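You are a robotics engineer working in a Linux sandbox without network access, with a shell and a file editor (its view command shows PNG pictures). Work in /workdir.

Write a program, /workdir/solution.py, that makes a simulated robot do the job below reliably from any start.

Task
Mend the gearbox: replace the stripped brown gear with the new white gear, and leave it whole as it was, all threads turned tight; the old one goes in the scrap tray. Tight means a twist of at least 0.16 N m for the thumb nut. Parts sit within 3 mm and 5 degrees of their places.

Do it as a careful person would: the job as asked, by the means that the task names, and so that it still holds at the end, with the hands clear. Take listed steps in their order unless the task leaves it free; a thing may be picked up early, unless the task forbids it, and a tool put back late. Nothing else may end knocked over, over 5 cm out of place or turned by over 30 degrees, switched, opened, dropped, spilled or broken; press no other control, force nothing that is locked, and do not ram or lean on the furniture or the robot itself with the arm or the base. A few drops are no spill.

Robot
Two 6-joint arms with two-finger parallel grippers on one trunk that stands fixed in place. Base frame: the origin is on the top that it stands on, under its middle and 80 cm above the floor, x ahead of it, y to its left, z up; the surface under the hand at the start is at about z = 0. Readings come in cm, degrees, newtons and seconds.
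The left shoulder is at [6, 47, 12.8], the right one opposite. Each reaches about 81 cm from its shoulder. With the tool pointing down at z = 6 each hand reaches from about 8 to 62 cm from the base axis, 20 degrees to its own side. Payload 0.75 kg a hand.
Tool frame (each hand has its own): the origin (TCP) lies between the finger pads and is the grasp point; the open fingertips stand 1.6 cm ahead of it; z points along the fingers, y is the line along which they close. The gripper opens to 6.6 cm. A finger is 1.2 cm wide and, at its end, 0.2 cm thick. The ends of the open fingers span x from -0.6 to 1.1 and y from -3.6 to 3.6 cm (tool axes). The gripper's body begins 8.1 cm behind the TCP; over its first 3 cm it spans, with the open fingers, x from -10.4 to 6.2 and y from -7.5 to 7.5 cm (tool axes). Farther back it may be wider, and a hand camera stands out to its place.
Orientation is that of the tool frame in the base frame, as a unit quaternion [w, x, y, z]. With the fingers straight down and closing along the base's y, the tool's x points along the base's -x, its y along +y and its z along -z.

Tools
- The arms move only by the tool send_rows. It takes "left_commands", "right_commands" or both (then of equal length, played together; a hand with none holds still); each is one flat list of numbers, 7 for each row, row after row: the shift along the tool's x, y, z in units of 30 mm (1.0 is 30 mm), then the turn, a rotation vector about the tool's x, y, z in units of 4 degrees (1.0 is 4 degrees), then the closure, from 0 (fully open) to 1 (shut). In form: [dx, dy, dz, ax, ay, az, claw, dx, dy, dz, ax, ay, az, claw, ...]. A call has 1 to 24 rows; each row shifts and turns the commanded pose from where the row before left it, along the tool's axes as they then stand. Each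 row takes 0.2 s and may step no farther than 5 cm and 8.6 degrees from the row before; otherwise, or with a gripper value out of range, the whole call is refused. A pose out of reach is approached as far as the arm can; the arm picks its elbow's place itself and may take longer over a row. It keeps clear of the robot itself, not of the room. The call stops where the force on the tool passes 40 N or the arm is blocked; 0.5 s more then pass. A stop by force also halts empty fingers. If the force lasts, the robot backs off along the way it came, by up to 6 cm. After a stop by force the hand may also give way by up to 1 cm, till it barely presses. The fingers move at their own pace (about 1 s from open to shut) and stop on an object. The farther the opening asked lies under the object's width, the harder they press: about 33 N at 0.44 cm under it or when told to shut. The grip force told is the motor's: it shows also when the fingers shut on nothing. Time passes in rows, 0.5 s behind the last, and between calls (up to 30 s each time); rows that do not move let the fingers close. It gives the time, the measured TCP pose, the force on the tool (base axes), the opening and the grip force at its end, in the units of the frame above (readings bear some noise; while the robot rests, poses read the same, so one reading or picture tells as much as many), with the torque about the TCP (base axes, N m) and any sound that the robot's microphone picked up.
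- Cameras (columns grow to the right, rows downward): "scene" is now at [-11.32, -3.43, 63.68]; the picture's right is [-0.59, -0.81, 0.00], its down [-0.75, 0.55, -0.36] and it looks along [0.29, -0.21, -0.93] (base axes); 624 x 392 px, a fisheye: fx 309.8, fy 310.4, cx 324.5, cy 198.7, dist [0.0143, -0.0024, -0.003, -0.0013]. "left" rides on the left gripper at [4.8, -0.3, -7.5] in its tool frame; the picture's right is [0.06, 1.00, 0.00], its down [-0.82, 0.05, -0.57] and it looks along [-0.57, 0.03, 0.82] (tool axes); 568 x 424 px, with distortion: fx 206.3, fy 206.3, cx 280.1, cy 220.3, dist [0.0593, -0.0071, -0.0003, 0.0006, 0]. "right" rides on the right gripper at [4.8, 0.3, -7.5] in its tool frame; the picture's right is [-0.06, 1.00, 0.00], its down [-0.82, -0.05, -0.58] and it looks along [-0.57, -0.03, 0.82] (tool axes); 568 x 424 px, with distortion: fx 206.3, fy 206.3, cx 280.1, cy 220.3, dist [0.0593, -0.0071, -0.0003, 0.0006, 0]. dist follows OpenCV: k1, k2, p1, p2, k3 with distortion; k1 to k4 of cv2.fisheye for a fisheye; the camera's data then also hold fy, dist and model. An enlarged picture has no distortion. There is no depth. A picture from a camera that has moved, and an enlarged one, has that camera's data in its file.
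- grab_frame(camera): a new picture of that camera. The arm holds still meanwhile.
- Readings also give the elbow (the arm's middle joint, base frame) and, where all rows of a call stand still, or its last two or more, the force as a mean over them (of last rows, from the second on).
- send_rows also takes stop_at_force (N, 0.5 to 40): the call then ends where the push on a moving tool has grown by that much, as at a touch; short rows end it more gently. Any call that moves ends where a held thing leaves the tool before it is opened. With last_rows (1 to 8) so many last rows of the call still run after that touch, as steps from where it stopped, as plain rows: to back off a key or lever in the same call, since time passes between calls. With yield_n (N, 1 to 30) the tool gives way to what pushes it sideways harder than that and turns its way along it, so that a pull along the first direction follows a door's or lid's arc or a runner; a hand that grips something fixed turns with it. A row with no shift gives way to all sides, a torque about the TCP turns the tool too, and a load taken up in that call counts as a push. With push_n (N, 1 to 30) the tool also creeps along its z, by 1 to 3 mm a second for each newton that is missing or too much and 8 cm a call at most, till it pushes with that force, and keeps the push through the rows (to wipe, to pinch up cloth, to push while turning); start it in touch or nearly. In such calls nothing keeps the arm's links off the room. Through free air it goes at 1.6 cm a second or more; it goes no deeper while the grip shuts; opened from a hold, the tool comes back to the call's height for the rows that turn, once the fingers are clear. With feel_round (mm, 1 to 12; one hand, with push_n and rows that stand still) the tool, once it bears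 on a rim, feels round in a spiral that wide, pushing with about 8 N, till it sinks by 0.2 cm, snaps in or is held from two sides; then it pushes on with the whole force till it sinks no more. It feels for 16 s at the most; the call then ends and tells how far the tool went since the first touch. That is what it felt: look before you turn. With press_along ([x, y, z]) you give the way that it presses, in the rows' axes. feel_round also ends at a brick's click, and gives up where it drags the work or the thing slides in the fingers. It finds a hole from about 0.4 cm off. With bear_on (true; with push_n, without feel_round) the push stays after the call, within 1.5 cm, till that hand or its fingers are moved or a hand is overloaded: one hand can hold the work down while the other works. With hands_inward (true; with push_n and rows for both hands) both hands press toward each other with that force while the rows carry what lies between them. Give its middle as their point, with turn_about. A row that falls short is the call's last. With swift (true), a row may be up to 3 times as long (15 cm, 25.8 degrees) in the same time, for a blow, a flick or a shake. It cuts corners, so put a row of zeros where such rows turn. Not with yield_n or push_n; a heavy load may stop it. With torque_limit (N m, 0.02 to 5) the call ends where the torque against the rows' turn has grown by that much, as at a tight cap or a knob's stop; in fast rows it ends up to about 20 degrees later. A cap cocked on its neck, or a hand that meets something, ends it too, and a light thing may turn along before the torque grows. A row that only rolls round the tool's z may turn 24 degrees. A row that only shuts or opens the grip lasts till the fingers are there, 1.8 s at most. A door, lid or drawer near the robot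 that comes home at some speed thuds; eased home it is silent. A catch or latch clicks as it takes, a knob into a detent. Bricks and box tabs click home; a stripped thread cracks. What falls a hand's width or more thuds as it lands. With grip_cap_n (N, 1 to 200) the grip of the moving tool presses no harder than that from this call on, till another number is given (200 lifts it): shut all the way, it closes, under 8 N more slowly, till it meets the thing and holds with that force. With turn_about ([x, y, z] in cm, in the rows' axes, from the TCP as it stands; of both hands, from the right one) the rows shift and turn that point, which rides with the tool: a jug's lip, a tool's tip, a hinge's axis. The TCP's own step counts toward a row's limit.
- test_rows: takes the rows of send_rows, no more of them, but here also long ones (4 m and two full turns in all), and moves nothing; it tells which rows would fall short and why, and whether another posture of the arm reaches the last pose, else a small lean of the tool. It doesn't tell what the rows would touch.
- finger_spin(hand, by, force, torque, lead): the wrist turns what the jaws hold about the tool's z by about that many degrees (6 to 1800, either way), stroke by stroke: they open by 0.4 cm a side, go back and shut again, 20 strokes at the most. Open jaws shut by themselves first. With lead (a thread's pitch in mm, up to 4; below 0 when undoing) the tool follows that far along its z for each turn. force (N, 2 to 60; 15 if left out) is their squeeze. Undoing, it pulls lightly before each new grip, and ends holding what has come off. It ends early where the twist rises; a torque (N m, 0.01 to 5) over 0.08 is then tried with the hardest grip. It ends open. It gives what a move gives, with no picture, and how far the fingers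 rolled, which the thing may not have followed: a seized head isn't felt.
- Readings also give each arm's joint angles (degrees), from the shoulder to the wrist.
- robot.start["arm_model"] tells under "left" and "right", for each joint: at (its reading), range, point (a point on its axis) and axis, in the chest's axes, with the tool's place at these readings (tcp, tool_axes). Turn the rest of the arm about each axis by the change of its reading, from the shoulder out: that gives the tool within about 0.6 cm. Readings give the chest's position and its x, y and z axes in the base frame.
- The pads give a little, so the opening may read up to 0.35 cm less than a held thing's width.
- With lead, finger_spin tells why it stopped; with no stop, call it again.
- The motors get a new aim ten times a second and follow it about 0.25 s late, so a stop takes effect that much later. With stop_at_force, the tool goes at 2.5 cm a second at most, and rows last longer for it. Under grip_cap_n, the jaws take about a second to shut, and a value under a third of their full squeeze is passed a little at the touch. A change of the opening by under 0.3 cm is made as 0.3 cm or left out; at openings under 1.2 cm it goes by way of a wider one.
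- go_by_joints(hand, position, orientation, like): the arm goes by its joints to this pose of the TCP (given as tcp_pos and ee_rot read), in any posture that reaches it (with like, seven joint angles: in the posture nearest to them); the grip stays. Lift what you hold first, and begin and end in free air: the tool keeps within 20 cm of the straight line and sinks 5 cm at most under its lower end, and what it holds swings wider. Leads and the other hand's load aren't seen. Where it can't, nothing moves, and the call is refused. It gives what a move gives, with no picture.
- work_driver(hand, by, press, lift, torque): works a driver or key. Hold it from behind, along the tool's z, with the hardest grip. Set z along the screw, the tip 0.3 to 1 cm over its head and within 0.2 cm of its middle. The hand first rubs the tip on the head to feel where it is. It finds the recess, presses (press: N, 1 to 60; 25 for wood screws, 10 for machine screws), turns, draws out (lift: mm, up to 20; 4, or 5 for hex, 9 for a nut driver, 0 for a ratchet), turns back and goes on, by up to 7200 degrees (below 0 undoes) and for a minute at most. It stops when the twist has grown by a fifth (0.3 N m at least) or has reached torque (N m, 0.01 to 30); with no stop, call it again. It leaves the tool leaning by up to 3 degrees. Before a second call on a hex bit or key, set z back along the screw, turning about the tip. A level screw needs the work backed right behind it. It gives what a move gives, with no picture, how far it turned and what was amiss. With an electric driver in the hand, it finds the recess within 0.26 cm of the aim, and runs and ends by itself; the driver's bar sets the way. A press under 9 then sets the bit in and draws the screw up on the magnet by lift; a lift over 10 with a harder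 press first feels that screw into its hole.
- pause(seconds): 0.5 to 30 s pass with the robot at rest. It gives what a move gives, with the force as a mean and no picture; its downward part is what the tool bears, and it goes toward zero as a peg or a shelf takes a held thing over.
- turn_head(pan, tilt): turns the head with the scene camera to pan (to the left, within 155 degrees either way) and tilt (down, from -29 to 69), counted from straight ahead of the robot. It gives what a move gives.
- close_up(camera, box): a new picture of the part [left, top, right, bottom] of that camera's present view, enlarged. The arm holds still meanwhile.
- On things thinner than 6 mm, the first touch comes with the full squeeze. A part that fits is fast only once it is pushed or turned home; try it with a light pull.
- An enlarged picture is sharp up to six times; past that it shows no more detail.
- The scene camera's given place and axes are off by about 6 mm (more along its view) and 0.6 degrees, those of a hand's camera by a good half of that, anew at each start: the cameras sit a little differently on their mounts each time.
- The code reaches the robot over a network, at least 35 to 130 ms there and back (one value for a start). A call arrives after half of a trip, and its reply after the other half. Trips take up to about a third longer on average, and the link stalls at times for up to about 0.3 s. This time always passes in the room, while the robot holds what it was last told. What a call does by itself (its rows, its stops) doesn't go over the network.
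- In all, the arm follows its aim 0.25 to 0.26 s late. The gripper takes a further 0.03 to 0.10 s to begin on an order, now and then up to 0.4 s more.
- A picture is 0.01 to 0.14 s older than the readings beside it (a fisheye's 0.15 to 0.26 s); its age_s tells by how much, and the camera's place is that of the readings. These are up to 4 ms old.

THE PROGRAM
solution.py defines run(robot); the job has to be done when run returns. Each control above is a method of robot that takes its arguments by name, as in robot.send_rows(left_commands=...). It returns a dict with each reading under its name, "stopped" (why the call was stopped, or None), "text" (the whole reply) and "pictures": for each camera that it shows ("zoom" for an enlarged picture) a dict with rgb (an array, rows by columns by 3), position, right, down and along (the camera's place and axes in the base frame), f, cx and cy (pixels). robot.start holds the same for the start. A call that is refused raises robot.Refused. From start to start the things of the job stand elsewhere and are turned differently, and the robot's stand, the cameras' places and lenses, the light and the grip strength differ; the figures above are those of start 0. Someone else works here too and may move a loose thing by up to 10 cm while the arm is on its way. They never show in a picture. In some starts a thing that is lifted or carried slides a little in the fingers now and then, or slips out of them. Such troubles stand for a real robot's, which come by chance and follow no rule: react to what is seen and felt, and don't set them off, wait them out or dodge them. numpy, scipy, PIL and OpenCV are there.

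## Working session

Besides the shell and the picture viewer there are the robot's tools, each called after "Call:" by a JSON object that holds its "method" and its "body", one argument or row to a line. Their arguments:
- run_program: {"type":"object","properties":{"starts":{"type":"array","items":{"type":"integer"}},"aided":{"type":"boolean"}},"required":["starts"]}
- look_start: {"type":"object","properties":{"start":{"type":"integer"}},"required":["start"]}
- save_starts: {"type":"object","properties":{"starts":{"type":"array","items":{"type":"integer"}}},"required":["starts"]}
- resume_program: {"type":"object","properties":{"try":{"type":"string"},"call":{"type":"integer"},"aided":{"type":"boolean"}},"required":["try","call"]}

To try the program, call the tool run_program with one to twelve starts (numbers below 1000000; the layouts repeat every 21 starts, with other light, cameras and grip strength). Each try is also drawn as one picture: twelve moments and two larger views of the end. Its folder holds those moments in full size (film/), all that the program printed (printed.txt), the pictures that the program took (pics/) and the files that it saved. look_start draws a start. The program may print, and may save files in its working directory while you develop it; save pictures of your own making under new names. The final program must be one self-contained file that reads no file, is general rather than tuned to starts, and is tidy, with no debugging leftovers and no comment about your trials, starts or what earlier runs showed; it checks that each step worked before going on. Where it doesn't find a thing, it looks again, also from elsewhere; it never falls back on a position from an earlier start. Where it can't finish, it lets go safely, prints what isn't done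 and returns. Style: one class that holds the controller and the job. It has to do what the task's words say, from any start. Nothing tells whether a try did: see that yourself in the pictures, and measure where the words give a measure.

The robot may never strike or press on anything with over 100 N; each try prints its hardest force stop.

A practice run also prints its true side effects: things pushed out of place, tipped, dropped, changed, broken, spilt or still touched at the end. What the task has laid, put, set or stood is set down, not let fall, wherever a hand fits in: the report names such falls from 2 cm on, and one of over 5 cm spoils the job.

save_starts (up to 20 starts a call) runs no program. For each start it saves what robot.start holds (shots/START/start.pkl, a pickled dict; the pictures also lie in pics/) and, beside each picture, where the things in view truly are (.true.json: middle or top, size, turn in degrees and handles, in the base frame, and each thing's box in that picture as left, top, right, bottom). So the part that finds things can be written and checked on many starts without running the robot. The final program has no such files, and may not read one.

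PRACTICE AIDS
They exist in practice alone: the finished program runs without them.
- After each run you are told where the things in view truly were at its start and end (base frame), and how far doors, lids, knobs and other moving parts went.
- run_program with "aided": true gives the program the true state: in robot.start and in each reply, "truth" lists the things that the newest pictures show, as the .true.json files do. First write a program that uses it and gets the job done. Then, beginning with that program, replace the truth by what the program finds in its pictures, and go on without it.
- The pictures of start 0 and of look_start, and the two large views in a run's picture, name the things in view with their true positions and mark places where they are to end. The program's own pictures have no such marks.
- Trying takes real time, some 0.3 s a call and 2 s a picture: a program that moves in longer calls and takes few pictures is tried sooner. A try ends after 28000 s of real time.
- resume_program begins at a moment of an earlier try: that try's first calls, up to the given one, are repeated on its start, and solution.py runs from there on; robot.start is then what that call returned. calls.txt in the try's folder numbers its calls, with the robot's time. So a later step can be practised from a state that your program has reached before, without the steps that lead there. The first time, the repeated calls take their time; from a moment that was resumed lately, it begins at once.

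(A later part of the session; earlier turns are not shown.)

Call:
{"method": "run_program", "body": {
  "starts": [20,41,43,44,45,46,47,48,49,50,51,52],
  "aided": true
}}

```text
start 20: the program ran to its end; ended at 742 s after 531 calls; force stops 0; side effects: none; picture: runs/022_start20/film.png
truly, at the start (base frame, cm): gearbox base middle [15.1, -9.4, 3.4], turned -72.0 degrees; white gear middle [21.8, 14.9, 1.2], turned -66.0 degrees; black output wheel middle [16.3, -13.0, 3.5], turned -72.0 degrees; bearing bar middle [15.1, -9.4, 5.3], turned -72.0 degrees; thumb nut middle [12.4, -1.0, 6.4], turned -72.0 degrees; thumb nut middle [17.9, -17.8, 6.4], turned -72.0 degrees; stripped brown gear middle [14.6, -7.9, 3.5], turned -64.0 degrees; scrap tray top [0.0, -21.0, 0.4], turned -90.0 degrees; spray bottle trigger middle [38.7, -49.1, 22.5], turned to -0.0 degrees (shut 0.0, open 20.0); spray bottle middle [40.0, -52.5, 13.5], turned -70.0 degrees; dowel pin middle [41.6, 39.1, 2.9], turned -90.0 degrees; dowel pin middle [36.4, 39.1, 2.9], turned -90.0 degrees; dowel pin middle [41.6, 33.9, 2.9], turned -90.0 degrees; dowel pin middle [36.4, 33.9, 2.9], turned -90.0 degrees; pin stand middle [39.0, 36.5, 0.9], turned -90.0 degrees; sponge middle [26.0, -52.0, 1.6]
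truly, at the end (base frame, cm): gearbox base middle [15.1, -9.4, 3.4], turned -72.0 degrees; brass pinion middle [13.4, -4.2, 3.5], turned -72.0 degrees; white gear middle [14.6, -7.9, 3.5], turned -49.0 degrees; black output wheel middle [16.3, -13.0, 3.5], turned -72.0 degrees; bearing bar middle [15.1, -9.5, 5.3], turned -72.0 degrees; thumb nut middle [12.4, -1.1, 6.3], turned 27.0 degrees; thumb nut middle [17.8, -17.8, 6.3], turned -100.0 degrees; stripped brown gear middle [0.1, -21.1, 1.6], turned -75.0 degrees; scrap tray top [0.0, -21.0, 0.4], turned -90.0 degrees; dowel pin middle [36.4, 33.9, 2.9], turned -90.0 degrees; dowel pin middle [36.4, 39.1, 2.9], turned -90.0 degrees; pin stand middle [39.0, 36.5, 0.9], turned -90.0 degrees; sponge middle [26.0, -52.0, 1.6]; dowel pin middle [41.6, 33.9, 2.9], turned -90.0 degrees; steel parts dish middle [39.0, -29.0, 2.1], turned -90.0 degrees; dowel pin middle [41.6, 39.1, 2.9], turned -90.0 degrees
truly, parts that move: spray bottle trigger turns from 0 (shut) to 20 (open) degrees: -0 at the start, -0 to -0 on the way, -0 at the end; bench scale tare button slides from 0 (shut) to 2 (open) mm: -0 at the start, -0 to -0 on the way, -0 at the end
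The gearbox is mended.

start 41: the program ran to its end; ended at 729 s after 498 calls; force stops 0; side effects: none; picture: runs/022_start41/film.png
truly, at the start (base frame, cm): gearbox base middle [15.1, -9.4, 3.4], turned -72.0 degrees; white gear middle [21.8, 14.9, 1.2], turned -66.0 degrees; black output wheel middle [16.3, -13.0, 3.5], turned -72.0 degrees; bearing bar middle [15.1, -9.4, 5.3], turned -72.0 degrees; thumb nut middle [12.4, -1.0, 6.4], turned -72.0 degrees; thumb nut middle [17.9, -17.8, 6.4], turned -72.0 degrees; stripped brown gear middle [14.6, -7.9, 3.5], turned -64.0 degrees; scrap tray top [0.0, -21.0, 0.4], turned -90.0 degrees; dowel pin middle [41.6, 39.1, 2.9], turned -90.0 degrees; dowel pin middle [36.4, 39.1, 2.9], turned -90.0 degrees; spray bottle trigger middle [38.7, -49.1, 22.5], turned to -0.0 degrees (shut 0.0, open 20.0); dowel pin middle [41.6, 33.9, 2.9], turned -90.0 degrees; dowel pin middle [36.4, 33.9, 2.9], turned -90.0 degrees; pin stand middle [39.0, 36.5, 0.9], turned -90.0 degrees; spray bottle middle [40.0, -52.5, 13.5], turned -70.0 degrees; usb stick middle [39.5, 19.5, 0.4], turned -85.0 degrees
truly, at the end (base frame, cm): gearbox base middle [15.1, -9.4, 3.4], turned -72.0 degrees; white gear middle [14.6, -7.9, 3.5], turned -34.0 degrees; black output wheel middle [16.3, -13.0, 3.5], turned -72.0 degrees; bearing bar middle [15.2, -9.4, 5.3], turned -72.0 degrees; thumb nut middle [12.4, -1.0, 6.3], turned -135.0 degrees; thumb nut middle [17.8, -17.8, 6.3], turned -88.0 degrees; stripped brown gear middle [0.1, -21.1, 1.6], turned -75.0 degrees; scrap tray top [0.0, -21.0, 0.4], turned -90.0 degrees; dowel pin middle [36.4, 33.9, 2.9], turned -90.0 degrees; dowel pin middle [36.4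, 39.1, 2.9], turned -90.0 degrees; sponge middle [26.0, -52.0, 1.6]; pin stand middle [39.0, 36.5, 0.9], turned -90.0 degrees; dowel pin middle [41.6, 33.9, 2.9], turned -90.0 degrees; steel parts dish middle [39.0, -29.0, 2.1], turned -90.0 degrees; dowel pin middle [41.6, 39.1, 2.9], turned -90.0 degrees; spray bottle middle [40.0, -52.5, 13.5], turned -70.0 degrees
truly, parts that move: spray bottle trigger turns from 0 (shut) to 20 (open) degrees: -0 at the start, -0 to -0 on the way, -0 at the end; bench scale tare button slides from 0 (shut) to 2 (open) mm: -0 at the start, -0 to -0 on the way, -0 at the end
The gearbox is mended.

start 43: the program ran to its end; ended at 740 s after 504 calls; force stops 0; side effects: none; picture: runs/022_start43/film.png
truly, at the start (base frame, cm): gearbox base middle [18.0, -4.0, 3.4], turned -110.0 degrees; brass pinion middle [19.8, 1.1, 3.5], turned -110.0 degrees; white gear middle [3.7, -12.4, 1.2], turned -106.0 degrees; black output wheel middle [16.7, -7.6, 3.5], turned -110.0 degrees; bearing bar middle [18.0, -4.0, 5.3], turned -110.0 degrees; thumb nut middle [20.9, 4.3, 6.4], turned -110.0 degrees; thumb nut middle [15.0, -12.3, 6.4], turned -110.0 degrees; stripped brown gear middle [18.5, -2.5, 3.5], turned -102.0 degrees; scrap tray top [14.0, -30.2, 0.4], turned 80.0 degrees; bench scale tare button middle [33.9, -35.5, 1.9], slid to -0.0 (shut 0.0, open 0.2); steel parts dish middle [39.0, -49.0, 2.1], turned -90.0 degrees; bench scale middle [42.5, -30.0, 0.9], turned -90.0 degrees; spray bottle trigger middle [38.7, -69.1, 22.5], turned to -0.0 degrees (shut 0.0, open 20.0); scrap tray middle [14.0, -30.2, 1.3], turned 80.0 degrees; dowel pin middle [41.6, 19.1, 2.9], turned -90.0 degrees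; dowel pin middle [36.4, 19.1, 2.9], turned -90.0 degrees
truly, at the end (base frame, cm): gearbox base middle [18.0, -4.1, 3.4], turned -109.0 degrees; brass pinion middle [19.8, 1.1, 3.5], turned -109.0 degrees; white gear middle [18.5, -2.6, 3.5], turned 18.0 degrees; black output wheel middle [16.7, -7.7, 3.5], turned -109.0 degrees; bearing bar middle [18.0, -4.1, 5.3], turned -109.0 degrees; thumb nut middle [20.9, 4.2, 6.3], turned 144.0 degrees; thumb nut middle [15.1, -12.4, 6.3], turned -152.0 degrees; stripped brown gear middle [14.2, -29.9, 1.6], turned -100.0 degrees; scrap tray top [14.0, -30.2, 0.4], turned 80.0 degrees; bench scale tare button middle [33.9, -35.5, 1.9], slid to -0.0 (shut 0.0, open 0.2); scrap tray middle [14.0, -30.2, 1.3], turned 80.0 degrees; dowel pin middle [36.4, 19.1, 2.9], turned -90.0 degrees; bench scale middle [42.5, -30.0, 0.9], turned -90.0 degrees; steel parts dish middle [39.0, -49.0, 2.1], turned -90.0 degrees; pin stand middle [39.0, 16.5, 0.9], turned -90.0 degrees; usb stick middle [34.5, -10.5, 0.4], turned -87.0 degrees
truly, parts that move: bench scale tare button slides from 0 (shut) to 2 (open) mm: -0 at the start, -0 to -0 on the way, -0 at the end; spray bottle trigger turns from 0 (shut) to 20 (open) degrees: -0 at the start, -0 to -0 on the way, -0 at the end
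The gearbox is mended.

start 44: the program ran to its end; ended at 788 s after 578 calls; force stops 0; side effects: none; picture: runs/022_start44/film.png
truly, at the start (base frame, cm): gearbox base middle [17.4, 6.3, 3.4], turned -49.0 degrees; white gear middle [4.7, 22.7, 1.2], turned -62.0 degrees; black output wheel middle [19.9, 3.5, 3.5], turned -49.0 degrees; bearing bar middle [17.4, 6.3, 5.3], turned -49.0 degrees; thumb nut middle [11.5, 12.9, 6.4], turned -49.0 degrees; thumb nut middle [23.2, -0.3, 6.4], turned -49.0 degrees; stripped brown gear middle [16.3, 7.5, 3.5], turned -41.0 degrees; scrap tray top [10.6, -19.9, 0.4], turned -109.0 degrees; bench scale tare button middle [33.9, -15.5, 1.9], slid to -0.0 (shut 0.0, open 0.2); usb stick middle [34.5, 9.5, 0.4], turned -87.0 degrees; bench scale middle [42.5, -10.0, 0.9], turned -90.0 degrees; usb stick middle [40.0, 10.0, 0.4], turned -96.0 degrees; usb stick middle [45.5, 10.0, 0.4], turned -82.0 degrees; usb stick middle [34.0, 20.0, 0.4], turned -94.0 degrees; dowel pin middle [36.4, 33.9, 2.9], turned -90.0 degrees; usb stick middle [39.5, 19.5, 0.4], turned -85.0 degrees
truly, at the end (base frame, cm): gearbox base middle [17.4, 6.4, 3.4], turned -49.0 degrees; brass pinion middle [13.8, 10.5, 3.5], turned -49.0 degrees; white gear middle [16.3, 7.6, 3.5], turned -26.0 degrees; black output wheel middle [19.9, 3.5, 3.5], turned -49.0 degrees; bearing bar middle [17.4, 6.4, 5.3], turned -49.0 degrees; thumb nut middle [11.6, 13.0, 6.3], turned 102.0 degrees; thumb nut middle [23.2, -0.2, 6.3], turned -153.0 degrees; stripped brown gear middle [10.5, -20.0, 1.6], turned -80.0 degrees; scrap tray top [10.6, -19.9, 0.4], turned -109.0 degrees; dowel pin middle [36.4, 33.9, 2.9], turned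 -90.0 degrees; dowel pin middle [36.4, 39.1, 2.9], turned -90.0 degrees; sponge middle [26.0, -52.0, 1.6]; pin stand middle [39.0, 36.5, 0.9], turned -90.0 degrees; dowel pin middle [41.6, 33.9, 2.9], turned -90.0 degrees; steel parts dish middle [39.0, -29.0, 2.1], turned -90.0 degrees; dowel pin middle [41.6, 39.1, 2.9], turned -90.0 degrees
truly, parts that move: bench scale tare button slides from 0 (shut) to 2 (open) mm: -0 at the start, -0 to -0 on the way, -0 at the end; spray bottle trigger turns from 0 (shut) to 20 (open) degrees: -0 at the start, -0 to -0 on the way, -0 at the end
Trouble: the bar doesn't come off.
Trouble: the second nut isn't seen where it should be.
The gearbox is mended.

start 45: the program ran to its end; ended at 772 s after 541 calls; force stops 0; side effects: none; picture: runs/022_start45/film.png
truly, at the start (base frame, cm): gearbox base middle [18.6, 5.0, 3.4], turned -71.0 degrees; brass pinion middle [16.8, 10.1, 3.5], turned -71.0 degrees; white gear middle [6.3, 26.6, 1.2], turned 45.0 degrees; black output wheel middle [19.9, 1.4, 3.5], turned -71.0 degrees; bearing bar middle [18.6, 5.0, 5.3], turned -71.0 degrees; thumb nut middle [15.7, 13.3, 6.4], turned -71.0 degrees; thumb nut middle [21.5, -3.4, 6.4], turned -71.0 degrees; stripped brown gear middle [18.1, 6.5, 3.5], turned -63.0 degrees; scrap tray top [0.0, -16.0, 0.4], turned -90.0 degrees; bench scale tare button middle [33.9, -10.5, 1.9], slid to -0.0 (shut 0.0, open 0.2); bench scale middle [42.5, -5.0, 0.9], turned -90.0 degrees; usb stick middle [34.5, 14.5, 0.4], turned -87.0 degrees; usb stick middle [40.0, 15.0, 0.4], turned -96.0 degrees; steel parts dish middle [39.0, -24.0, 2.1], turned -90.0 degrees; usb stick middle [45.5, 15.0, 0.4], turned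 -82.0 degrees; usb stick middle [34.0, 25.0, 0.4], turned -94.0 degrees
truly, at the end (base frame, cm): gearbox base middle [18.6, 5.0, 3.4], turned -71.0 degrees; brass pinion middle [16.8, 10.1, 3.5], turned -71.0 degrees; white gear middle [18.1, 6.5, 3.5], turned 57.0 degrees; black output wheel middle [19.9, 1.4, 3.5], turned -71.0 degrees; bearing bar middle [18.6, 5.0, 5.3], turned -71.0 degrees; thumb nut middle [15.7, 13.3, 6.3], turned -159.0 degrees; thumb nut middle [21.5, -3.4, 6.3], turned -84.0 degrees; stripped brown gear middle [-0.4, -16.2, 1.6], turned 60.0 degrees; scrap tray top [0.0, -16.0, 0.4], turned -90.0 degrees; spray bottle trigger middle [38.7, -44.1, 22.5], turned to -0.0 degrees (shut 0.0, open 20.0); dowel pin middle [36.4, 38.9, 2.9], turned -90.0 degrees; sponge middle [26.0, -47.0, 1.6]; spray bottle middle [40.0, -47.5, 13.5], turned -70.0 degrees; usb stick middle [34.0, 25.0, 0.4], turned -94.0 degrees; dowel pin middle [41.6, 38.9, 2.9], turned -90.0 degrees; pin stand middle [39.0, 41.5, 0.9], turned -90.0 degrees
truly, parts that move: bench scale tare button slides from 0 (shut) to 2 (open) mm: -0 at the start, -0 to -0 on the way, -0 at the end; spray bottle trigger turns from 0 (shut) to 20 (open) degrees: -0 at the start, -0 to -0 on the way, -0 at the end
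The gearbox is mended.

start 46: the program ran to its end; ended at 850 s after 585 calls; force stops 0; side effects: none; picture: runs/022_start46/film.png
truly, at the start (base frame, cm): gearbox base middle [22.5, -15.2, 3.4], turned -100.0 degrees; brass pinion middle [23.4, -9.9, 3.5], turned -100.0 degrees; white gear middle [21.1, 17.3, 1.2], turned -65.0 degrees; black output wheel middle [21.8, -19.0, 3.5], turned -100.0 degrees; bearing bar middle [22.5, -15.2, 5.3], turned -100.0 degrees; thumb nut middle [24.0, -6.6, 6.4], turned -100.0 degrees; thumb nut middle [20.9, -23.9, 6.4], turned -100.0 degrees; stripped brown gear middle [22.7, -13.6, 3.5], turned -93.0 degrees; scrap tray top [0.0, -21.0, 0.4], turned -90.0 degrees; spray bottle trigger middle [38.7, -49.1, 22.5], turned to -0.0 degrees (shut 0.0, open 20.0); dowel pin middle [41.6, 39.1, 2.9], turned -90.0 degrees; dowel pin middle [36.4, 39.1, 2.9], turned -90.0 degrees; dowel pin middle [41.6, 33.9, 2.9], turned -90.0 degrees; dowel pin middle [36.4, 33.9, 2.9], turned -90.0 degrees; spray bottle middle [40.0, -52.5, 13.5], turned -70.0 degrees; pin stand middle [39.0, 36.5, 0.9], turned -90.0 degrees
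truly, at the end (base frame, cm): gearbox base middle [22.4, -15.2, 3.4], turned -100.0 degrees; brass pinion middle [23.4, -9.9, 3.5], turned -100.0 degrees; white gear middle [22.7, -13.6, 3.5], turned -78.0 degrees; black output wheel middle [21.8, -19.0, 3.5], turned -100.0 degrees; bearing bar middle [22.4, -15.3, 5.3], turned -100.0 degrees; thumb nut middle [24.0, -6.6, 6.3], turned -160.0 degrees; thumb nut middle [20.9, -23.9, 6.3], turned -160.0 degrees; stripped brown gear middle [0.0, -21.0, 1.6], turned -75.0 degrees; scrap tray top [0.0, -21.0, 0.4], turned -90.0 degrees; dowel pin middle [36.4, 33.9, 2.9], turned -90.0 degrees; dowel pin middle [36.4, 39.1, 2.9], turned -90.0 degrees; pin stand middle [39.0, 36.5, 0.9], turned -90.0 degrees; sponge middle [26.0, -52.0, 1.6]; dowel pin middle [41.6, 33.9, 2.9], turned -90.0 degrees; dowel pin middle [41.6, 39.1, 2.9], turned -90.0 degrees; steel parts dish middle [39.0, -29.0, 2.1], turned -90.0 degrees
truly, parts that move: spray bottle trigger turns from 0 (shut) to 20 (open) degrees: -0 at the start, -0 to -0 on the way, -0 at the end; bench scale tare button slides from 0 (shut) to 2 (open) mm: -0 at the start, -0 to -0 on the way, -0 at the end
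Trouble: the bar isn't seen where it should be.
Trouble: the gearbox isn't seen where it should be.
The gearbox is mended.

start 47: the program ran to its end; ended at 760 s after 540 calls; force stops 0; side effects: none; picture: runs/022_start47/film.png
truly, at the start (base frame, cm): gearbox base middle [21.3, 9.7, 3.4], turned -85.0 degrees; brass pinion middle [20.8, 15.1, 3.5], turned -85.0 degrees; white gear middle [1.0, 17.7, 1.2], turned -66.0 degrees; black output wheel middle [21.6, 5.9, 3.5], turned -85.0 degrees; bearing bar middle [21.3, 9.7, 5.3], turned -85.0 degrees; thumb nut middle [20.5, 18.4, 6.4], turned -85.0 degrees; thumb nut middle [22.1, 0.9, 6.4], turned -85.0 degrees; stripped brown gear middle [21.1, 11.3, 3.5], turned -77.0 degrees; scrap tray top [0.0, -21.0, 0.4], turned -90.0 degrees; spray bottle trigger middle [38.7, -49.1, 22.5], turned to -0.0 degrees (shut 0.0, open 20.0); spray bottle middle [40.0, -52.5, 13.5], turned -70.0 degrees; index table disc middle [61.5, -43.0, 7.3], turned to 0.0 degrees (shut 0.0, open 360.0); steel parts dish middle [39.0, -29.0, 2.1], turned -90.0 degrees; dowel pin middle [36.4, 33.9, 2.9], turned -90.0 degrees; sponge middle [26.0, -52.0, 1.6]; dowel pin middle [41.6, 33.9, 2.9], turned -90.0 degrees
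truly, at the end (base frame, cm): gearbox base middle [21.3, 9.7, 3.4], turned -85.0 degrees; brass pinion middle [20.8, 15.1, 3.5], turned -85.0 degrees; white gear middle [21.1, 11.3, 3.5], turned -62.0 degrees; black output wheel middle [21.6, 5.9, 3.5], turned -85.0 degrees; bearing bar middle [21.3, 9.7, 5.3], turned -85.0 degrees; thumb nut middle [20.5, 18.4, 6.3], turned -156.0 degrees; thumb nut middle [22.1, 0.9, 6.3], turned -171.0 degrees; stripped brown gear middle [0.0, -20.8, 1.6], turned -61.0 degrees; scrap tray top [0.0, -21.0, 0.4], turned -90.0 degrees; dowel pin middle [36.4, 33.9, 2.9], turned -90.0 degrees; dowel pin middle [36.4, 39.1, 2.9], turned -90.0 degrees; steel parts dish middle [39.0, -29.0, 2.1], turned -90.0 degrees; sponge middle [26.0, -52.0, 1.6]; pin stand middle [39.0, 36.5, 0.9], turned -90.0 degrees; dowel pin middle [41.6, 33.9, 2.9], turned -90.0 degrees; dowel pin middle [41.6, 39.1, 2.9], turned -90.0 degrees
truly, parts that move: spray bottle trigger turns from 0 (shut) to 20 (open) degrees: -0 at the start, -0 to -0 on the way, -0 at the end; index table disc turns from 0 (shut) to 360 (open) degrees: 0 at the start, 0 to 0 on the way, 0 at the end; bench scale tare button slides from 0 (shut) to 2 (open) mm: -0 at the start, -0 to -0 on the way, -0 at the end
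The gearbox is mended.

start 48: the program ran to its end; ended at 727 s after 493 calls; force stops 0; side effects: none; picture: runs/022_start48/film.png
truly, at the start (base frame, cm): gearbox base middle [18.7, 8.8, 3.4], turned -99.0 degrees; brass pinion middle [19.6, 14.2, 3.5], turned -99.0 degrees; white gear middle [-0.1, 12.3, 1.2], turned 63.0 degrees; black output wheel middle [18.1, 5.1, 3.5], turned -99.0 degrees; bearing bar middle [18.7, 8.8, 5.3], turned -99.0 degrees; thumb nut middle [20.1, 17.5, 6.4], turned -99.0 degrees; thumb nut middle [17.3, 0.1, 6.4], turned -99.0 degrees; stripped brown gear middle [19.0, 10.4, 3.5], turned -92.0 degrees; scrap tray top [11.8, -16.7, 0.4], turned 168.0 degrees; dowel pin middle [36.4, 33.9, 2.9], turned -90.0 degrees; dowel pin middle [41.6, 33.9, 2.9], turned -90.0 degrees; dowel pin middle [36.4, 39.1, 2.9], turned -90.0 degrees; usb stick middle [34.5, 9.5, 0.4], turned -87.0 degrees; dowel pin middle [41.6, 39.1, 2.9], turned -90.0 degrees; bench scale tare button middle [33.9, -15.5, 1.9], slid to -0.0 (shut 0.0, open 0.2); pin stand middle [39.0, 36.5, 0.9], turned -90.0 degrees
truly, at the end (base frame, cm): gearbox base middle [18.7, 8.8, 3.4], turned -99.0 degrees; brass pinion middle [19.5, 14.2, 3.5], turned -99.0 degrees; white gear middle [18.9, 10.4, 3.5], turned -166.0 degrees; black output wheel middle [18.1, 5.1, 3.5], turned -99.0 degrees; bearing bar middle [18.6, 8.8, 5.3], turned -99.0 degrees; thumb nut middle [20.1, 17.5, 6.3], turned 173.0 degrees; thumb nut middle [17.3, 0.1, 6.3], turned 176.0 degrees; stripped brown gear middle [11.8, -16.9, 1.6], turned -42.0 degrees; scrap tray top [11.8, -16.7, 0.4], turned 168.0 degrees; dowel pin middle [36.4, 33.9, 2.9], turned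 -90.0 degrees; dowel pin middle [36.4, 39.1, 2.9], turned -90.0 degrees; sponge middle [26.0, -52.0, 1.6]; steel parts dish middle [39.0, -29.0, 2.1], turned -90.0 degrees; pin stand middle [39.0, 36.5, 0.9], turned -90.0 degrees; dowel pin middle [41.6, 33.9, 2.9], turned -90.0 degrees; dowel pin middle [41.6, 39.1, 2.9], turned -90.0 degrees
truly, parts that move: bench scale tare button slides from 0 (shut) to 2 (open) mm: -0 at the start, -0 to -0 on the way, -0 at the end; spray bottle trigger turns from 0 (shut) to 20 (open) degrees: -0 at the start, -0 to -0 on the way, -0 at the end
The gearbox is mended.

start 49: the program ran to its end; ended at 789 s after 514 calls; force stops 0; side effects: none; picture: runs/022_start49/film.png
truly, at the start (base frame, cm): gearbox base middle [11.4, 11.0, 3.4], turned -91.0 degrees; brass pinion middle [11.5, 16.4, 3.5], turned -91.0 degrees; white gear middle [1.5, 14.5, 1.2], turned 29.0 degrees; black output wheel middle [11.3, 7.2, 3.5], turned -91.0 degrees; bearing bar middle [11.4, 11.0, 5.3], turned -91.0 degrees; thumb nut middle [11.5, 19.8, 6.4], turned -91.0 degrees; thumb nut middle [11.2, 2.2, 6.4], turned -91.0 degrees; stripped brown gear middle [11.4, 12.6, 3.5], turned -84.0 degrees; scrap tray top [13.4, -20.2, 0.4], turned -105.0 degrees; spray bottle trigger middle [38.7, -49.1, 22.5], turned to -0.0 degrees (shut 0.0, open 20.0); spray bottle middle [40.0, -52.5, 13.5], turned -70.0 degrees; index table disc middle [61.5, -43.0, 7.3], turned to 0.0 degrees (shut 0.0, open 360.0); dowel pin middle [36.4, 39.1, 2.9], turned -90.0 degrees; dowel pin middle [41.6, 39.1, 2.9], turned -90.0 degrees; dowel pin middle [36.4, 33.9, 2.9], turned -90.0 degrees; dowel pin middle [41.6, 33.9, 2.9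], turned -90.0 degrees
truly, at the end (base frame, cm): gearbox base middle [11.4, 11.0, 3.4], turned -91.0 degrees; brass pinion middle [11.5, 16.4, 3.5], turned -91.0 degrees; white gear middle [11.4, 12.6, 3.5], turned 36.0 degrees; black output wheel middle [11.3, 7.2, 3.5], turned -91.0 degrees; bearing bar middle [11.4, 11.0, 5.3], turned -91.0 degrees; thumb nut middle [11.6, 19.8, 6.3], turned 175.0 degrees; thumb nut middle [11.2, 2.2, 6.3], turned 169.0 degrees; stripped brown gear middle [13.3, -20.3, 1.6], turned -61.0 degrees; scrap tray top [13.4, -20.2, 0.4], turned -105.0 degrees; dowel pin middle [36.4, 33.9, 2.9], turned -90.0 degrees; dowel pin middle [36.4, 39.1, 2.9], turned -90.0 degrees; sponge middle [26.0, -52.0, 1.6]; pin stand middle [39.0, 36.5, 0.9], turned -90.0 degrees; scrap tray middle [13.4, -20.2, 1.3], turned -105.0 degrees; dowel pin middle [41.6, 33.9, 2.9], turned -90.0 degrees; steel parts dish middle [39.0, -29.0, 2.1], turned -90.0 degrees
truly, parts that move: spray bottle trigger turns from 0 (shut) to 20 (open) degrees: -0 at the start, -0 to -0 on the way, -0 at the end; index table disc turns from 0 (shut) to 360 (open) degrees: 0 at the start, 0 to 0 on the way, 0 at the end; bench scale tare button slides from 0 (shut) to 2 (open) mm: -0 at the start, -0 to -0 on the way, -0 at the end
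Trouble: the brown gear isn't seen where it should be.
The gearbox is mended.

start 50: the program ran to its end; ended at 729 s after 489 calls; force stops 0; side effects: none; picture: runs/022_start50/film.png
truly, at the start (base frame, cm): gearbox base middle [18.5, -22.7, 3.4], turned -54.0 degrees; brass pinion middle [15.3, -18.2, 3.5], turned -54.0 degrees; white gear middle [10.2, 12.4, 1.2], turned 62.0 degrees; black output wheel middle [20.7, -25.7, 3.5], turned -54.0 degrees; bearing bar middle [18.5, -22.6, 5.3], turned -54.0 degrees; thumb nut middle [13.3, -15.5, 6.4], turned -54.0 degrees; thumb nut middle [23.6, -29.8, 6.4], turned -54.0 degrees; stripped brown gear middle [17.5, -21.3, 3.5], turned -46.0 degrees; scrap tray top [0.0, -21.0, 0.4], turned -90.0 degrees; spray bottle trigger middle [38.7, -49.1, 22.5], turned to -0.0 degrees (shut 0.0, open 20.0); dowel pin middle [41.6, 39.1, 2.9], turned -90.0 degrees; dowel pin middle [36.4, 39.1, 2.9], turned -90.0 degrees; dowel pin middle [41.6, 33.9, 2.9], turned -90.0 degrees; dowel pin middle [36.4, 33.9, 2.9], turned -90.0 degrees; pin stand middle [39.0, 36.5, 0.9], turned -90.0 degrees; spray bottle middle [40.0, -52.5, 13.5], turned -70.0 degrees
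truly, at the end (base frame, cm): gearbox base middle [18.3, -22.8, 3.4], turned -55.0 degrees; white gear middle [17.4, -21.5, 3.5], turned 88.0 degrees; black output wheel middle [20.5, -25.9, 3.5], turned -55.0 degrees; bearing bar middle [18.3, -22.8, 5.3], turned -54.0 degrees; thumb nut middle [13.2, -15.6, 6.3], turned -85.0 degrees; thumb nut middle [23.4, -29.9, 6.3], turned -42.0 degrees; stripped brown gear middle [-0.1, -21.1, 1.6], turned -75.0 degrees; scrap tray top [0.0, -21.0, 0.4], turned -90.0 degrees; dowel pin middle [36.4, 33.9, 2.9], turned -90.0 degrees; dowel pin middle [36.4, 39.1, 2.9], turned -90.0 degrees; sponge middle [26.0, -52.0, 1.6]; pin stand middle [39.0, 36.5, 0.9], turned -90.0 degrees; dowel pin middle [41.6, 33.9, 2.9], turned -90.0 degrees; steel parts dish middle [39.0, -29.0, 2.1], turned -90.0 degrees; dowel pin middle [41.6, 39.1, 2.9], turned -90.0 degrees; spray bottle middle [40.0, -52.5, 13.5], turned -70.0 degrees
truly, parts that move: spray bottle trigger turns from 0 (shut) to 20 (open) degrees: -0 at the start, -0 to -0 on the way, -0 at the end; bench scale tare button slides from 0 (shut) to 2 (open) mm: -0 at the start, -0 to -0 on the way, -0 at the end
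The gearbox is mended.

start 51: the program ran to its end; ended at 722 s after 527 calls; force stops 0; side effects: none; picture: runs/022_start51/film.png
truly, at the start (base frame, cm): gearbox base middle [14.6, -23.6, 3.4], turned -83.0 degrees; brass pinion middle [13.9, -18.2, 3.5], turned -83.0 degrees; white gear middle [6.5, 13.9, 1.2], turned 80.0 degrees; black output wheel middle [15.0, -27.4, 3.5], turned -83.0 degrees; bearing bar middle [14.6, -23.6, 5.3], turned -83.0 degrees; thumb nut middle [13.5, -14.9, 6.4], turned -83.0 degrees; thumb nut middle [15.7, -32.3, 6.4], turned -83.0 degrees; stripped brown gear middle [14.4, -22.0, 3.5], turned -75.0 degrees; scrap tray top [0.0, -26.0, 0.4], turned -90.0 degrees; spray bottle trigger middle [38.7, -54.1, 22.5], turned to -0.0 degrees (shut 0.0, open 20.0); dowel pin middle [41.6, 34.1, 2.9], turned -90.0 degrees; dowel pin middle [36.4, 34.1, 2.9], turned -90.0 degrees; spray bottle middle [40.0, -57.5, 13.5], turned -70.0 degrees; steel parts dish middle [39.0, -34.0, 2.1], turned -90.0 degrees; dowel pin middle [41.6, 28.9, 2.9], turned -90.0 degrees; dowel pin middle [36.4, 28.9, 2.9], turned -90.0 degrees
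truly, at the end (base frame, cm): gearbox base middle [14.5, -23.6, 3.4], turned -83.0 degrees; brass pinion middle [13.9, -18.2, 3.5], turned -83.0 degrees; white gear middle [14.3, -22.1, 3.5], turned 104.0 degrees; black output wheel middle [15.0, -27.4, 3.5], turned -83.0 degrees; bearing bar middle [14.5, -23.7, 5.3], turned -83.0 degrees; thumb nut middle [13.5, -14.9, 6.3], turned -159.0 degrees; thumb nut middle [15.6, -32.4, 6.3], turned -98.0 degrees; stripped brown gear middle [0.1, -26.0, 1.6], turned -59.0 degrees; scrap tray top [0.0, -26.0, 0.4], turned -90.0 degrees; dowel pin middle [36.4, 34.1, 2.9], turned -90.0 degrees; dowel pin middle [36.4, 28.9, 2.9], turned -90.0 degrees; steel parts dish middle [39.0, -34.0, 2.1], turned -90.0 degrees; pin stand middle [39.0, 31.5, 0.9], turned -90.0 degrees; spray bottle trigger middle [38.7, -54.1, 22.5], turned to -0.0 degrees (shut 0.0, open 20.0); dowel pin middle [41.6, 34.1, 2.9], turned -90.0 degrees; dowel pin middle [41.6, 28.9, 2.9], turned -90.0 degrees
truly, parts that move: spray bottle trigger turns from 0 (shut) to 20 (open) degrees: -0 at the start, -0 to -0 on the way, -0 at the end; bench scale tare button slides from 0 (shut) to 2 (open) mm: -0 at the start, -0 to -0 on the way, -0 at the end
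The gearbox is mended.

start 52: the program ran to its end; ended at 670 s after 462 calls; force stops 0; side effects: none; picture: runs/022_start52/film.png
truly, at the start (base frame, cm): gearbox base middle [18.1, -17.7, 3.4], turned -77.0 degrees; brass pinion middle [16.9, -12.4, 3.5], turned -77.0 degrees; white gear middle [22.9, 2.0, 1.2], turned -77.0 degrees; black output wheel middle [19.0, -21.4, 3.5], turned -77.0 degrees; bearing bar middle [18.1, -17.7, 5.3], turned -77.0 degrees; thumb nut middle [16.1, -9.1, 6.4], turned -77.0 degrees; thumb nut middle [20.2, -26.2, 6.4], turned -77.0 degrees; stripped brown gear middle [17.7, -16.1, 3.5], turned -69.0 degrees; scrap tray top [0.0, -26.0, 0.4], turned -90.0 degrees; spray bottle trigger middle [38.7, -54.1, 22.5], turned to -0.0 degrees (shut 0.0, open 20.0); usb stick middle [34.5, 4.5, 0.4], turned -87.0 degrees; usb stick middle [40.0, 5.0, 0.4], turned -96.0 degrees; usb stick middle [34.0, 15.0, 0.4], turned -94.0 degrees; usb stick middle [45.5, 5.0, 0.4], turned -82.0 degrees; usb stick middle [39.5, 14.5, 0.4], turned -85.0 degrees; bench scale middle [42.5, -15.0, 0.9], turned -90.0 degrees
truly, at the end (base frame, cm): gearbox base middle [18.1, -17.7, 3.4], turned -77.0 degrees; brass pinion middle [16.8, -12.4, 3.5], turned -77.0 degrees; white gear middle [17.7, -16.2, 3.5], turned -39.0 degrees; black output wheel middle [18.9, -21.4, 3.5], turned -77.0 degrees; bearing bar middle [18.1, -17.8, 5.3], turned -77.0 degrees; thumb nut middle [16.0, -9.2, 6.3], turned -90.0 degrees; thumb nut middle [20.1, -26.3, 6.3], turned -106.0 degrees; stripped brown gear middle [0.1, -26.3, 1.6], turned -61.0 degrees; scrap tray top [0.0, -26.0, 0.4], turned -90.0 degrees; dowel pin middle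 [36.4, 34.1, 2.9], turned -90.0 degrees; dowel pin middle [36.4, 28.9, 2.9], turned -90.0 degrees; steel parts dish middle [39.0, -34.0, 2.1], turned -90.0 degrees; spray bottle trigger middle [38.7, -54.1, 22.5], turned to -0.0 degrees (shut 0.0, open 20.0); pin stand middle [39.0, 31.5, 0.9], turned -90.0 degrees; dowel pin middle [41.6, 34.1, 2.9], turned -90.0 degrees; bench scale tare button middle [33.9, -20.5, 1.9], slid to -0.0 (shut 0.0, open 0.2)
truly, parts that move: spray bottle trigger turns from 0 (shut) to 20 (open) degrees: -0 at the start, -0 to -0 on the way, -0 at the end; bench scale tare button slides from 0 (shut) to 2 (open) mm: -0 at the start, -0 to -0 on the way, -0 at the end
The gearbox is mended.
```

```bash
cd /workdir; for s in 20 44; do echo "#### $s"; awk '/===== fasten first/,/===== fasten second/' runs/022_start$s/dev.txt | grep -E "stroke|HEIGHT" | cut -c1-130; done; for s in 44 46 49; do echo "######## $s"; grep -B8 -A1 "^Trouble" runs/022_start$s/dev.txt | grep -v -E "truth (gearbox|stripped)|^tray|KEPT" | cut -c1-150; done
```

```text
#### 20
HEIGHT first nut felt 6.35
[331] stroke first nut 164 -> -163 True rise 0.51 w 2.3 T 0.06 F [0.8, 5.3, -2.0] before [(-87.0, 7.0)]
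[339] stroke first nut 163 -> -164 True rise 0.42 w 2.3 T 0.06 F [1.6, 5.8, -1.2] before [(-55.0, 6.9)]
[347] stroke first nut 163 -> -163 True rise 0.33 w 2.27 T 0.05 F [1.0, 5.6, 0.9] before [(-21.0, 6.8)]
[356] stroke first nut 163 -> -163 True rise 0.24 w 2.25 T 0.08 F [0.2, 4.0, 1.8] before [(13.0, 6.7)]
[367] stroke first nut 164 -> -164 True rise 0.15 w 2.24 T 0.06 F [0.6, 3.1, 0.7] before [(47.0, 6.6)]
[376] stroke first nut 164 -> -163 True rise 0.06 w 2.24 T 0.03 F [1.6, 5.1, -1.1] before [(81.0, 6.6)]
[387] stroke first nut 164 -> -164 True rise 0.00 w 2.24 T 0.09 F [-0.2, 2.3, -1.3] before [(113.0, 6.5)]
[397] stroke first nut 163 -> 60 False rise 0.00 w 2.25 T -0.2 F [-0.1, 0.8, 1.6] before [(144.0, 6.4)]
[406] stroke first nut 164 -> 159 True rise 0.00 w 2.27 T 0.24 F [1.3, 7.4, 0.7] before [(40.0, 6.3)]
[407] stroke first nut 159 -> 154 True rise 0.00 w 2.25 T 0.16 F [2.0, 8.7, -0.5] before [(36.0, 6.3)]
[408] stroke first nut 154 -> 150 True rise 0.00 w 2.24 T 0.31 F [-1.0, -2.7, -0.3] before [(35.0, 6.3)]
[409] stroke first nut 150 -> 147 True rise 0.00 w 2.24 T 0.29 F [-0.8, -3.6, -0.9] before [(34.0, 6.3)]
[410] stroke first nut 147 -> 145 True rise 0.00 w 2.24 T 0.31 F [-1.0, 5.5, -0.5] before [(33.0, 6.3)]
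[411] stroke first nut 145 -> 143 True rise 0.00 w 2.24 T 0.31 F [-1.7, 3.6, -1.0] before [(31.0, 6.3)]
[412] stroke first nut 143 -> 140 True rise 0.00 w 2.24 T 0.36 F [-3.1, -0.7, -0.5] before [(29.0, 6.3)]
#### 44
HEIGHT first nut felt 6.82
HEIGHT first nut felt 6.36
[366] stroke first nut 164 -> -163 True rise 0.51 w 2.24 T 0.11 F [0.7, -4.0, 0.0] before [(-48.0, 7.0)]
[374] stroke first nut 163 -> -163 True rise 0.42 w 2.24 T 0.06 F [0.8, -5.3, -0.4] before [(-15.0, 6.9)]
[382] stroke first nut 162 -> -163 True rise 0.33 w 2.24 T 0.08 F [-0.9, 1.3, 1.4] before [(17.0, 6.8)]
[391] stroke first nut 163 -> -163 True rise 0.24 w 2.28 T 0.08 F [-0.4, -5.8, -0.1] before [(49.0, 6.7)]
[399] stroke first nut 163 -> -163 True rise 0.15 w 2.28 T 0.05 F [0.9, -3.8, 0.3] before [(81.0, 6.6)]
[410] stroke first nut 163 -> -163 True rise 0.06 w 2.28 T 0.06 F [0.8, -4.9, 0.8] before [(114.0, 6.5)]
[421] stroke first nut 162 -> -164 True rise 0.00 w 2.28 T 0.04 F [-1.6, -3.9, 0.4] before [(148.0, 6.5)]
[430] stroke first nut 163 -> 100 False rise 0.00 w 2.24 T -0.18 F [0.4, 1.0, -0.1] before [(-177.0, 6.4)]
[439] stroke first nut 163 -> 159 True rise 0.00 w 2.28 T 0.25 F [0.0, 2.8, -1.0] before [(121.0, 6.3)]
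[440] stroke first nut 159 -> 155 True rise 0.00 w 2.24 T 0.18 F [-1.6, 4.1, -0.3] before [(117.0, 6.3)]
[441] stroke first nut 155 -> 150 True rise 0.00 w 2.24 T 0.25 F [-1.8, 3.1, -3.0] before [(115.0, 6.3)]
[442] stroke first nut 150 -> 146 True rise 0.00 w 2.24 T 0.32 F [0.0, 3.4, -3.3] before [(112.0, 6.3)]
[443] stroke first nut 146 -> 143 True rise 0.00 w 2.24 T 0.27 F [-1.9, 4.9, -1.1] before [(109.0, 6.3)]
[444] stroke first nut 143 -> 141 True rise 0.00 w 2.24 T 0.34 F [-0.9, 3.5, -5.3] before [(108.0, 6.3)]
[445] stroke first nut 141 -> 139 True rise 0.00 w 2.24 T 0.34 F [-0.5, 4.0, -5.0] before [(106.0, 6.3)]
[446] stroke first nut 139 -> 136 True rise 0.00 w 2.24 T 0.38 F [0.0, -2.5, -2.5] before [(104.0, 6.3)]
######## 44
[172] ease second nut to z 1.86 left [-0.02 -0.08 -0.02] calls 1 F [0.7, -0.8, 1.7]
[175] second nut n  79 share 0.96 surprise 1.8 [-0.05  0.08 -0.06 -0.08  0.1   5.7 ]
===== take_off bar
[180] gearbox    n 215 share 1.00 surprise 1.2 [-0.21 -0.07  0.02  0.01 -0.   -0.29]
[182] ease None to z 6.68 left [-0.07 -0.09  0.07] calls 1 F [0.3, -1.1, 1.9]
  >> 185 send_rows stopped in row 9 (left hand): the force on the tool changed by as much as was asked; the commanded pose now lies on the row's line
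[186] ease bar to z 9.49 left [-0.04  0.25 -0.7 ] calls 2 F [0.1, -0.5, -3.7]
Trouble: the bar doesn't come off.
--
[445] stroke first nut 141 -> 139 True rise 0.00 w 2.24 T 0.34 F [-0.5, 4.0, -5.0] before [(106.0, 6.3)]
[446] stroke first nut 139 -> 136 True rise 0.00 w 2.24 T 0.38 F [0.0, -2.5, -2.5] before [(104.0, 6.3)]
===== fasten second nut
[452] second nut n  79 share 0.96 surprise 1.5 [-0.34  0.53  0.01  0.09  0.16 -4.15]
[454] second nut n  79 share 0.00 surprise 0.0 [0. 0. 0. 0. 0. 0.]
[455] second nut n  79 share 0.00 surprise 0.0 [0. 0. 0. 0. 0. 0.]
[456] second nut n  79 share 0.00 surprise 0.0 [0. 0. 0. 0. 0. 0.]
Trouble: the second nut isn't seen where it should be.
######## 46
[270] ease white gear to z 4.97 left [-0.06 -0.    0.35] calls 2 F [0.3, -1.4, -0.2]
HEIGHT white gear felt 2.36
===== fit bar
[276] bar        n 156 share 0.97 surprise 0.4 [ 0.03  0.01  0.05  0.03  0.07 -0.01]
[278] bar        n 149 share 0.00 surprise 0.3 [ 0.01 -0.03 -0.01  0.   -0.02  0.02]
[279] bar        n 150 share 0.00 surprise 0.3 [ 0.   -0.04 -0.   -0.   -0.   -0.38]
[280] bar        n  66 share 0.34 surprise 4.2 [-0.67 -2.7   0.01  0.05  0.   -1.48]
Trouble: the bar isn't seen where it should be.
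--
      truth thumb nut [12.5, -7.9, 0.7] -114.0 0
      truth thumb nut [23.5, -33.1, 0.7] -161.0 0
[293] bar        n 111 share 0.82 surprise 0.9 [ 0.03  1.03 -0.03  0.04 -0.13 -0.26]
[295] bar        n 150 share 0.98 surprise 1.0 [-0.05 -0.07  0.05  0.26  0.16  0.13]
[297] ease None to z 1.78 left [-0.03 -0.02  0.1 ] calls 1 F [0.3, 0.4, 1.1]
[301] gearbox    n  44 share 0.31 surprise 2.1 [-0.91  2.09  0.09  0.27  0.24  2.67]
[302] gearbox    n  46 share 0.38 surprise 2.0 [-0.4   2.1   0.15  0.28  0.32  2.77]
[303] gearbox    n  45 share 0.31 surprise 1.9 [-0.92  2.05 -0.14  0.1  -0.21  2.87]
Trouble: the gearbox isn't seen where it should be.
######## 49
[204] ease brown gear to z 2.72 left [0.01 0.04 0.13] calls 1 F [0.2, 1.8, 6.2]
[207] brown gear n  95 share 0.74 surprise 0.4 [-0.02 -0.    0.02 -0.03  0.16  0.22]
[213] fingers    n  66 share 0.93 surprise 1.1 [ 0.03  0.12  0.26  0.06  0.02 -0.13]
[214] fingers    n  66 share 0.93 surprise 1.9 [-0.02  0.01  0.05  0.07 -0.05 -0.09]
[218] brown gear n 100 share 0.75 surprise 1.1 [ 0.66 -0.66 -0.1  -1.14 -1.09  2.53]
[220] brown gear n  96 share 0.00 surprise 0.0 [0. 0. 0. 0. 0. 0.]
[221] brown gear n  96 share 0.00 surprise 0.0 [0. 0. 0. 0. 0. 0.]
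[222] brown gear n  96 share 0.00 surprise 0.0 [0. 0. 0. 0. 0. 0.]
Trouble: the brown gear isn't seen where it should be.
```

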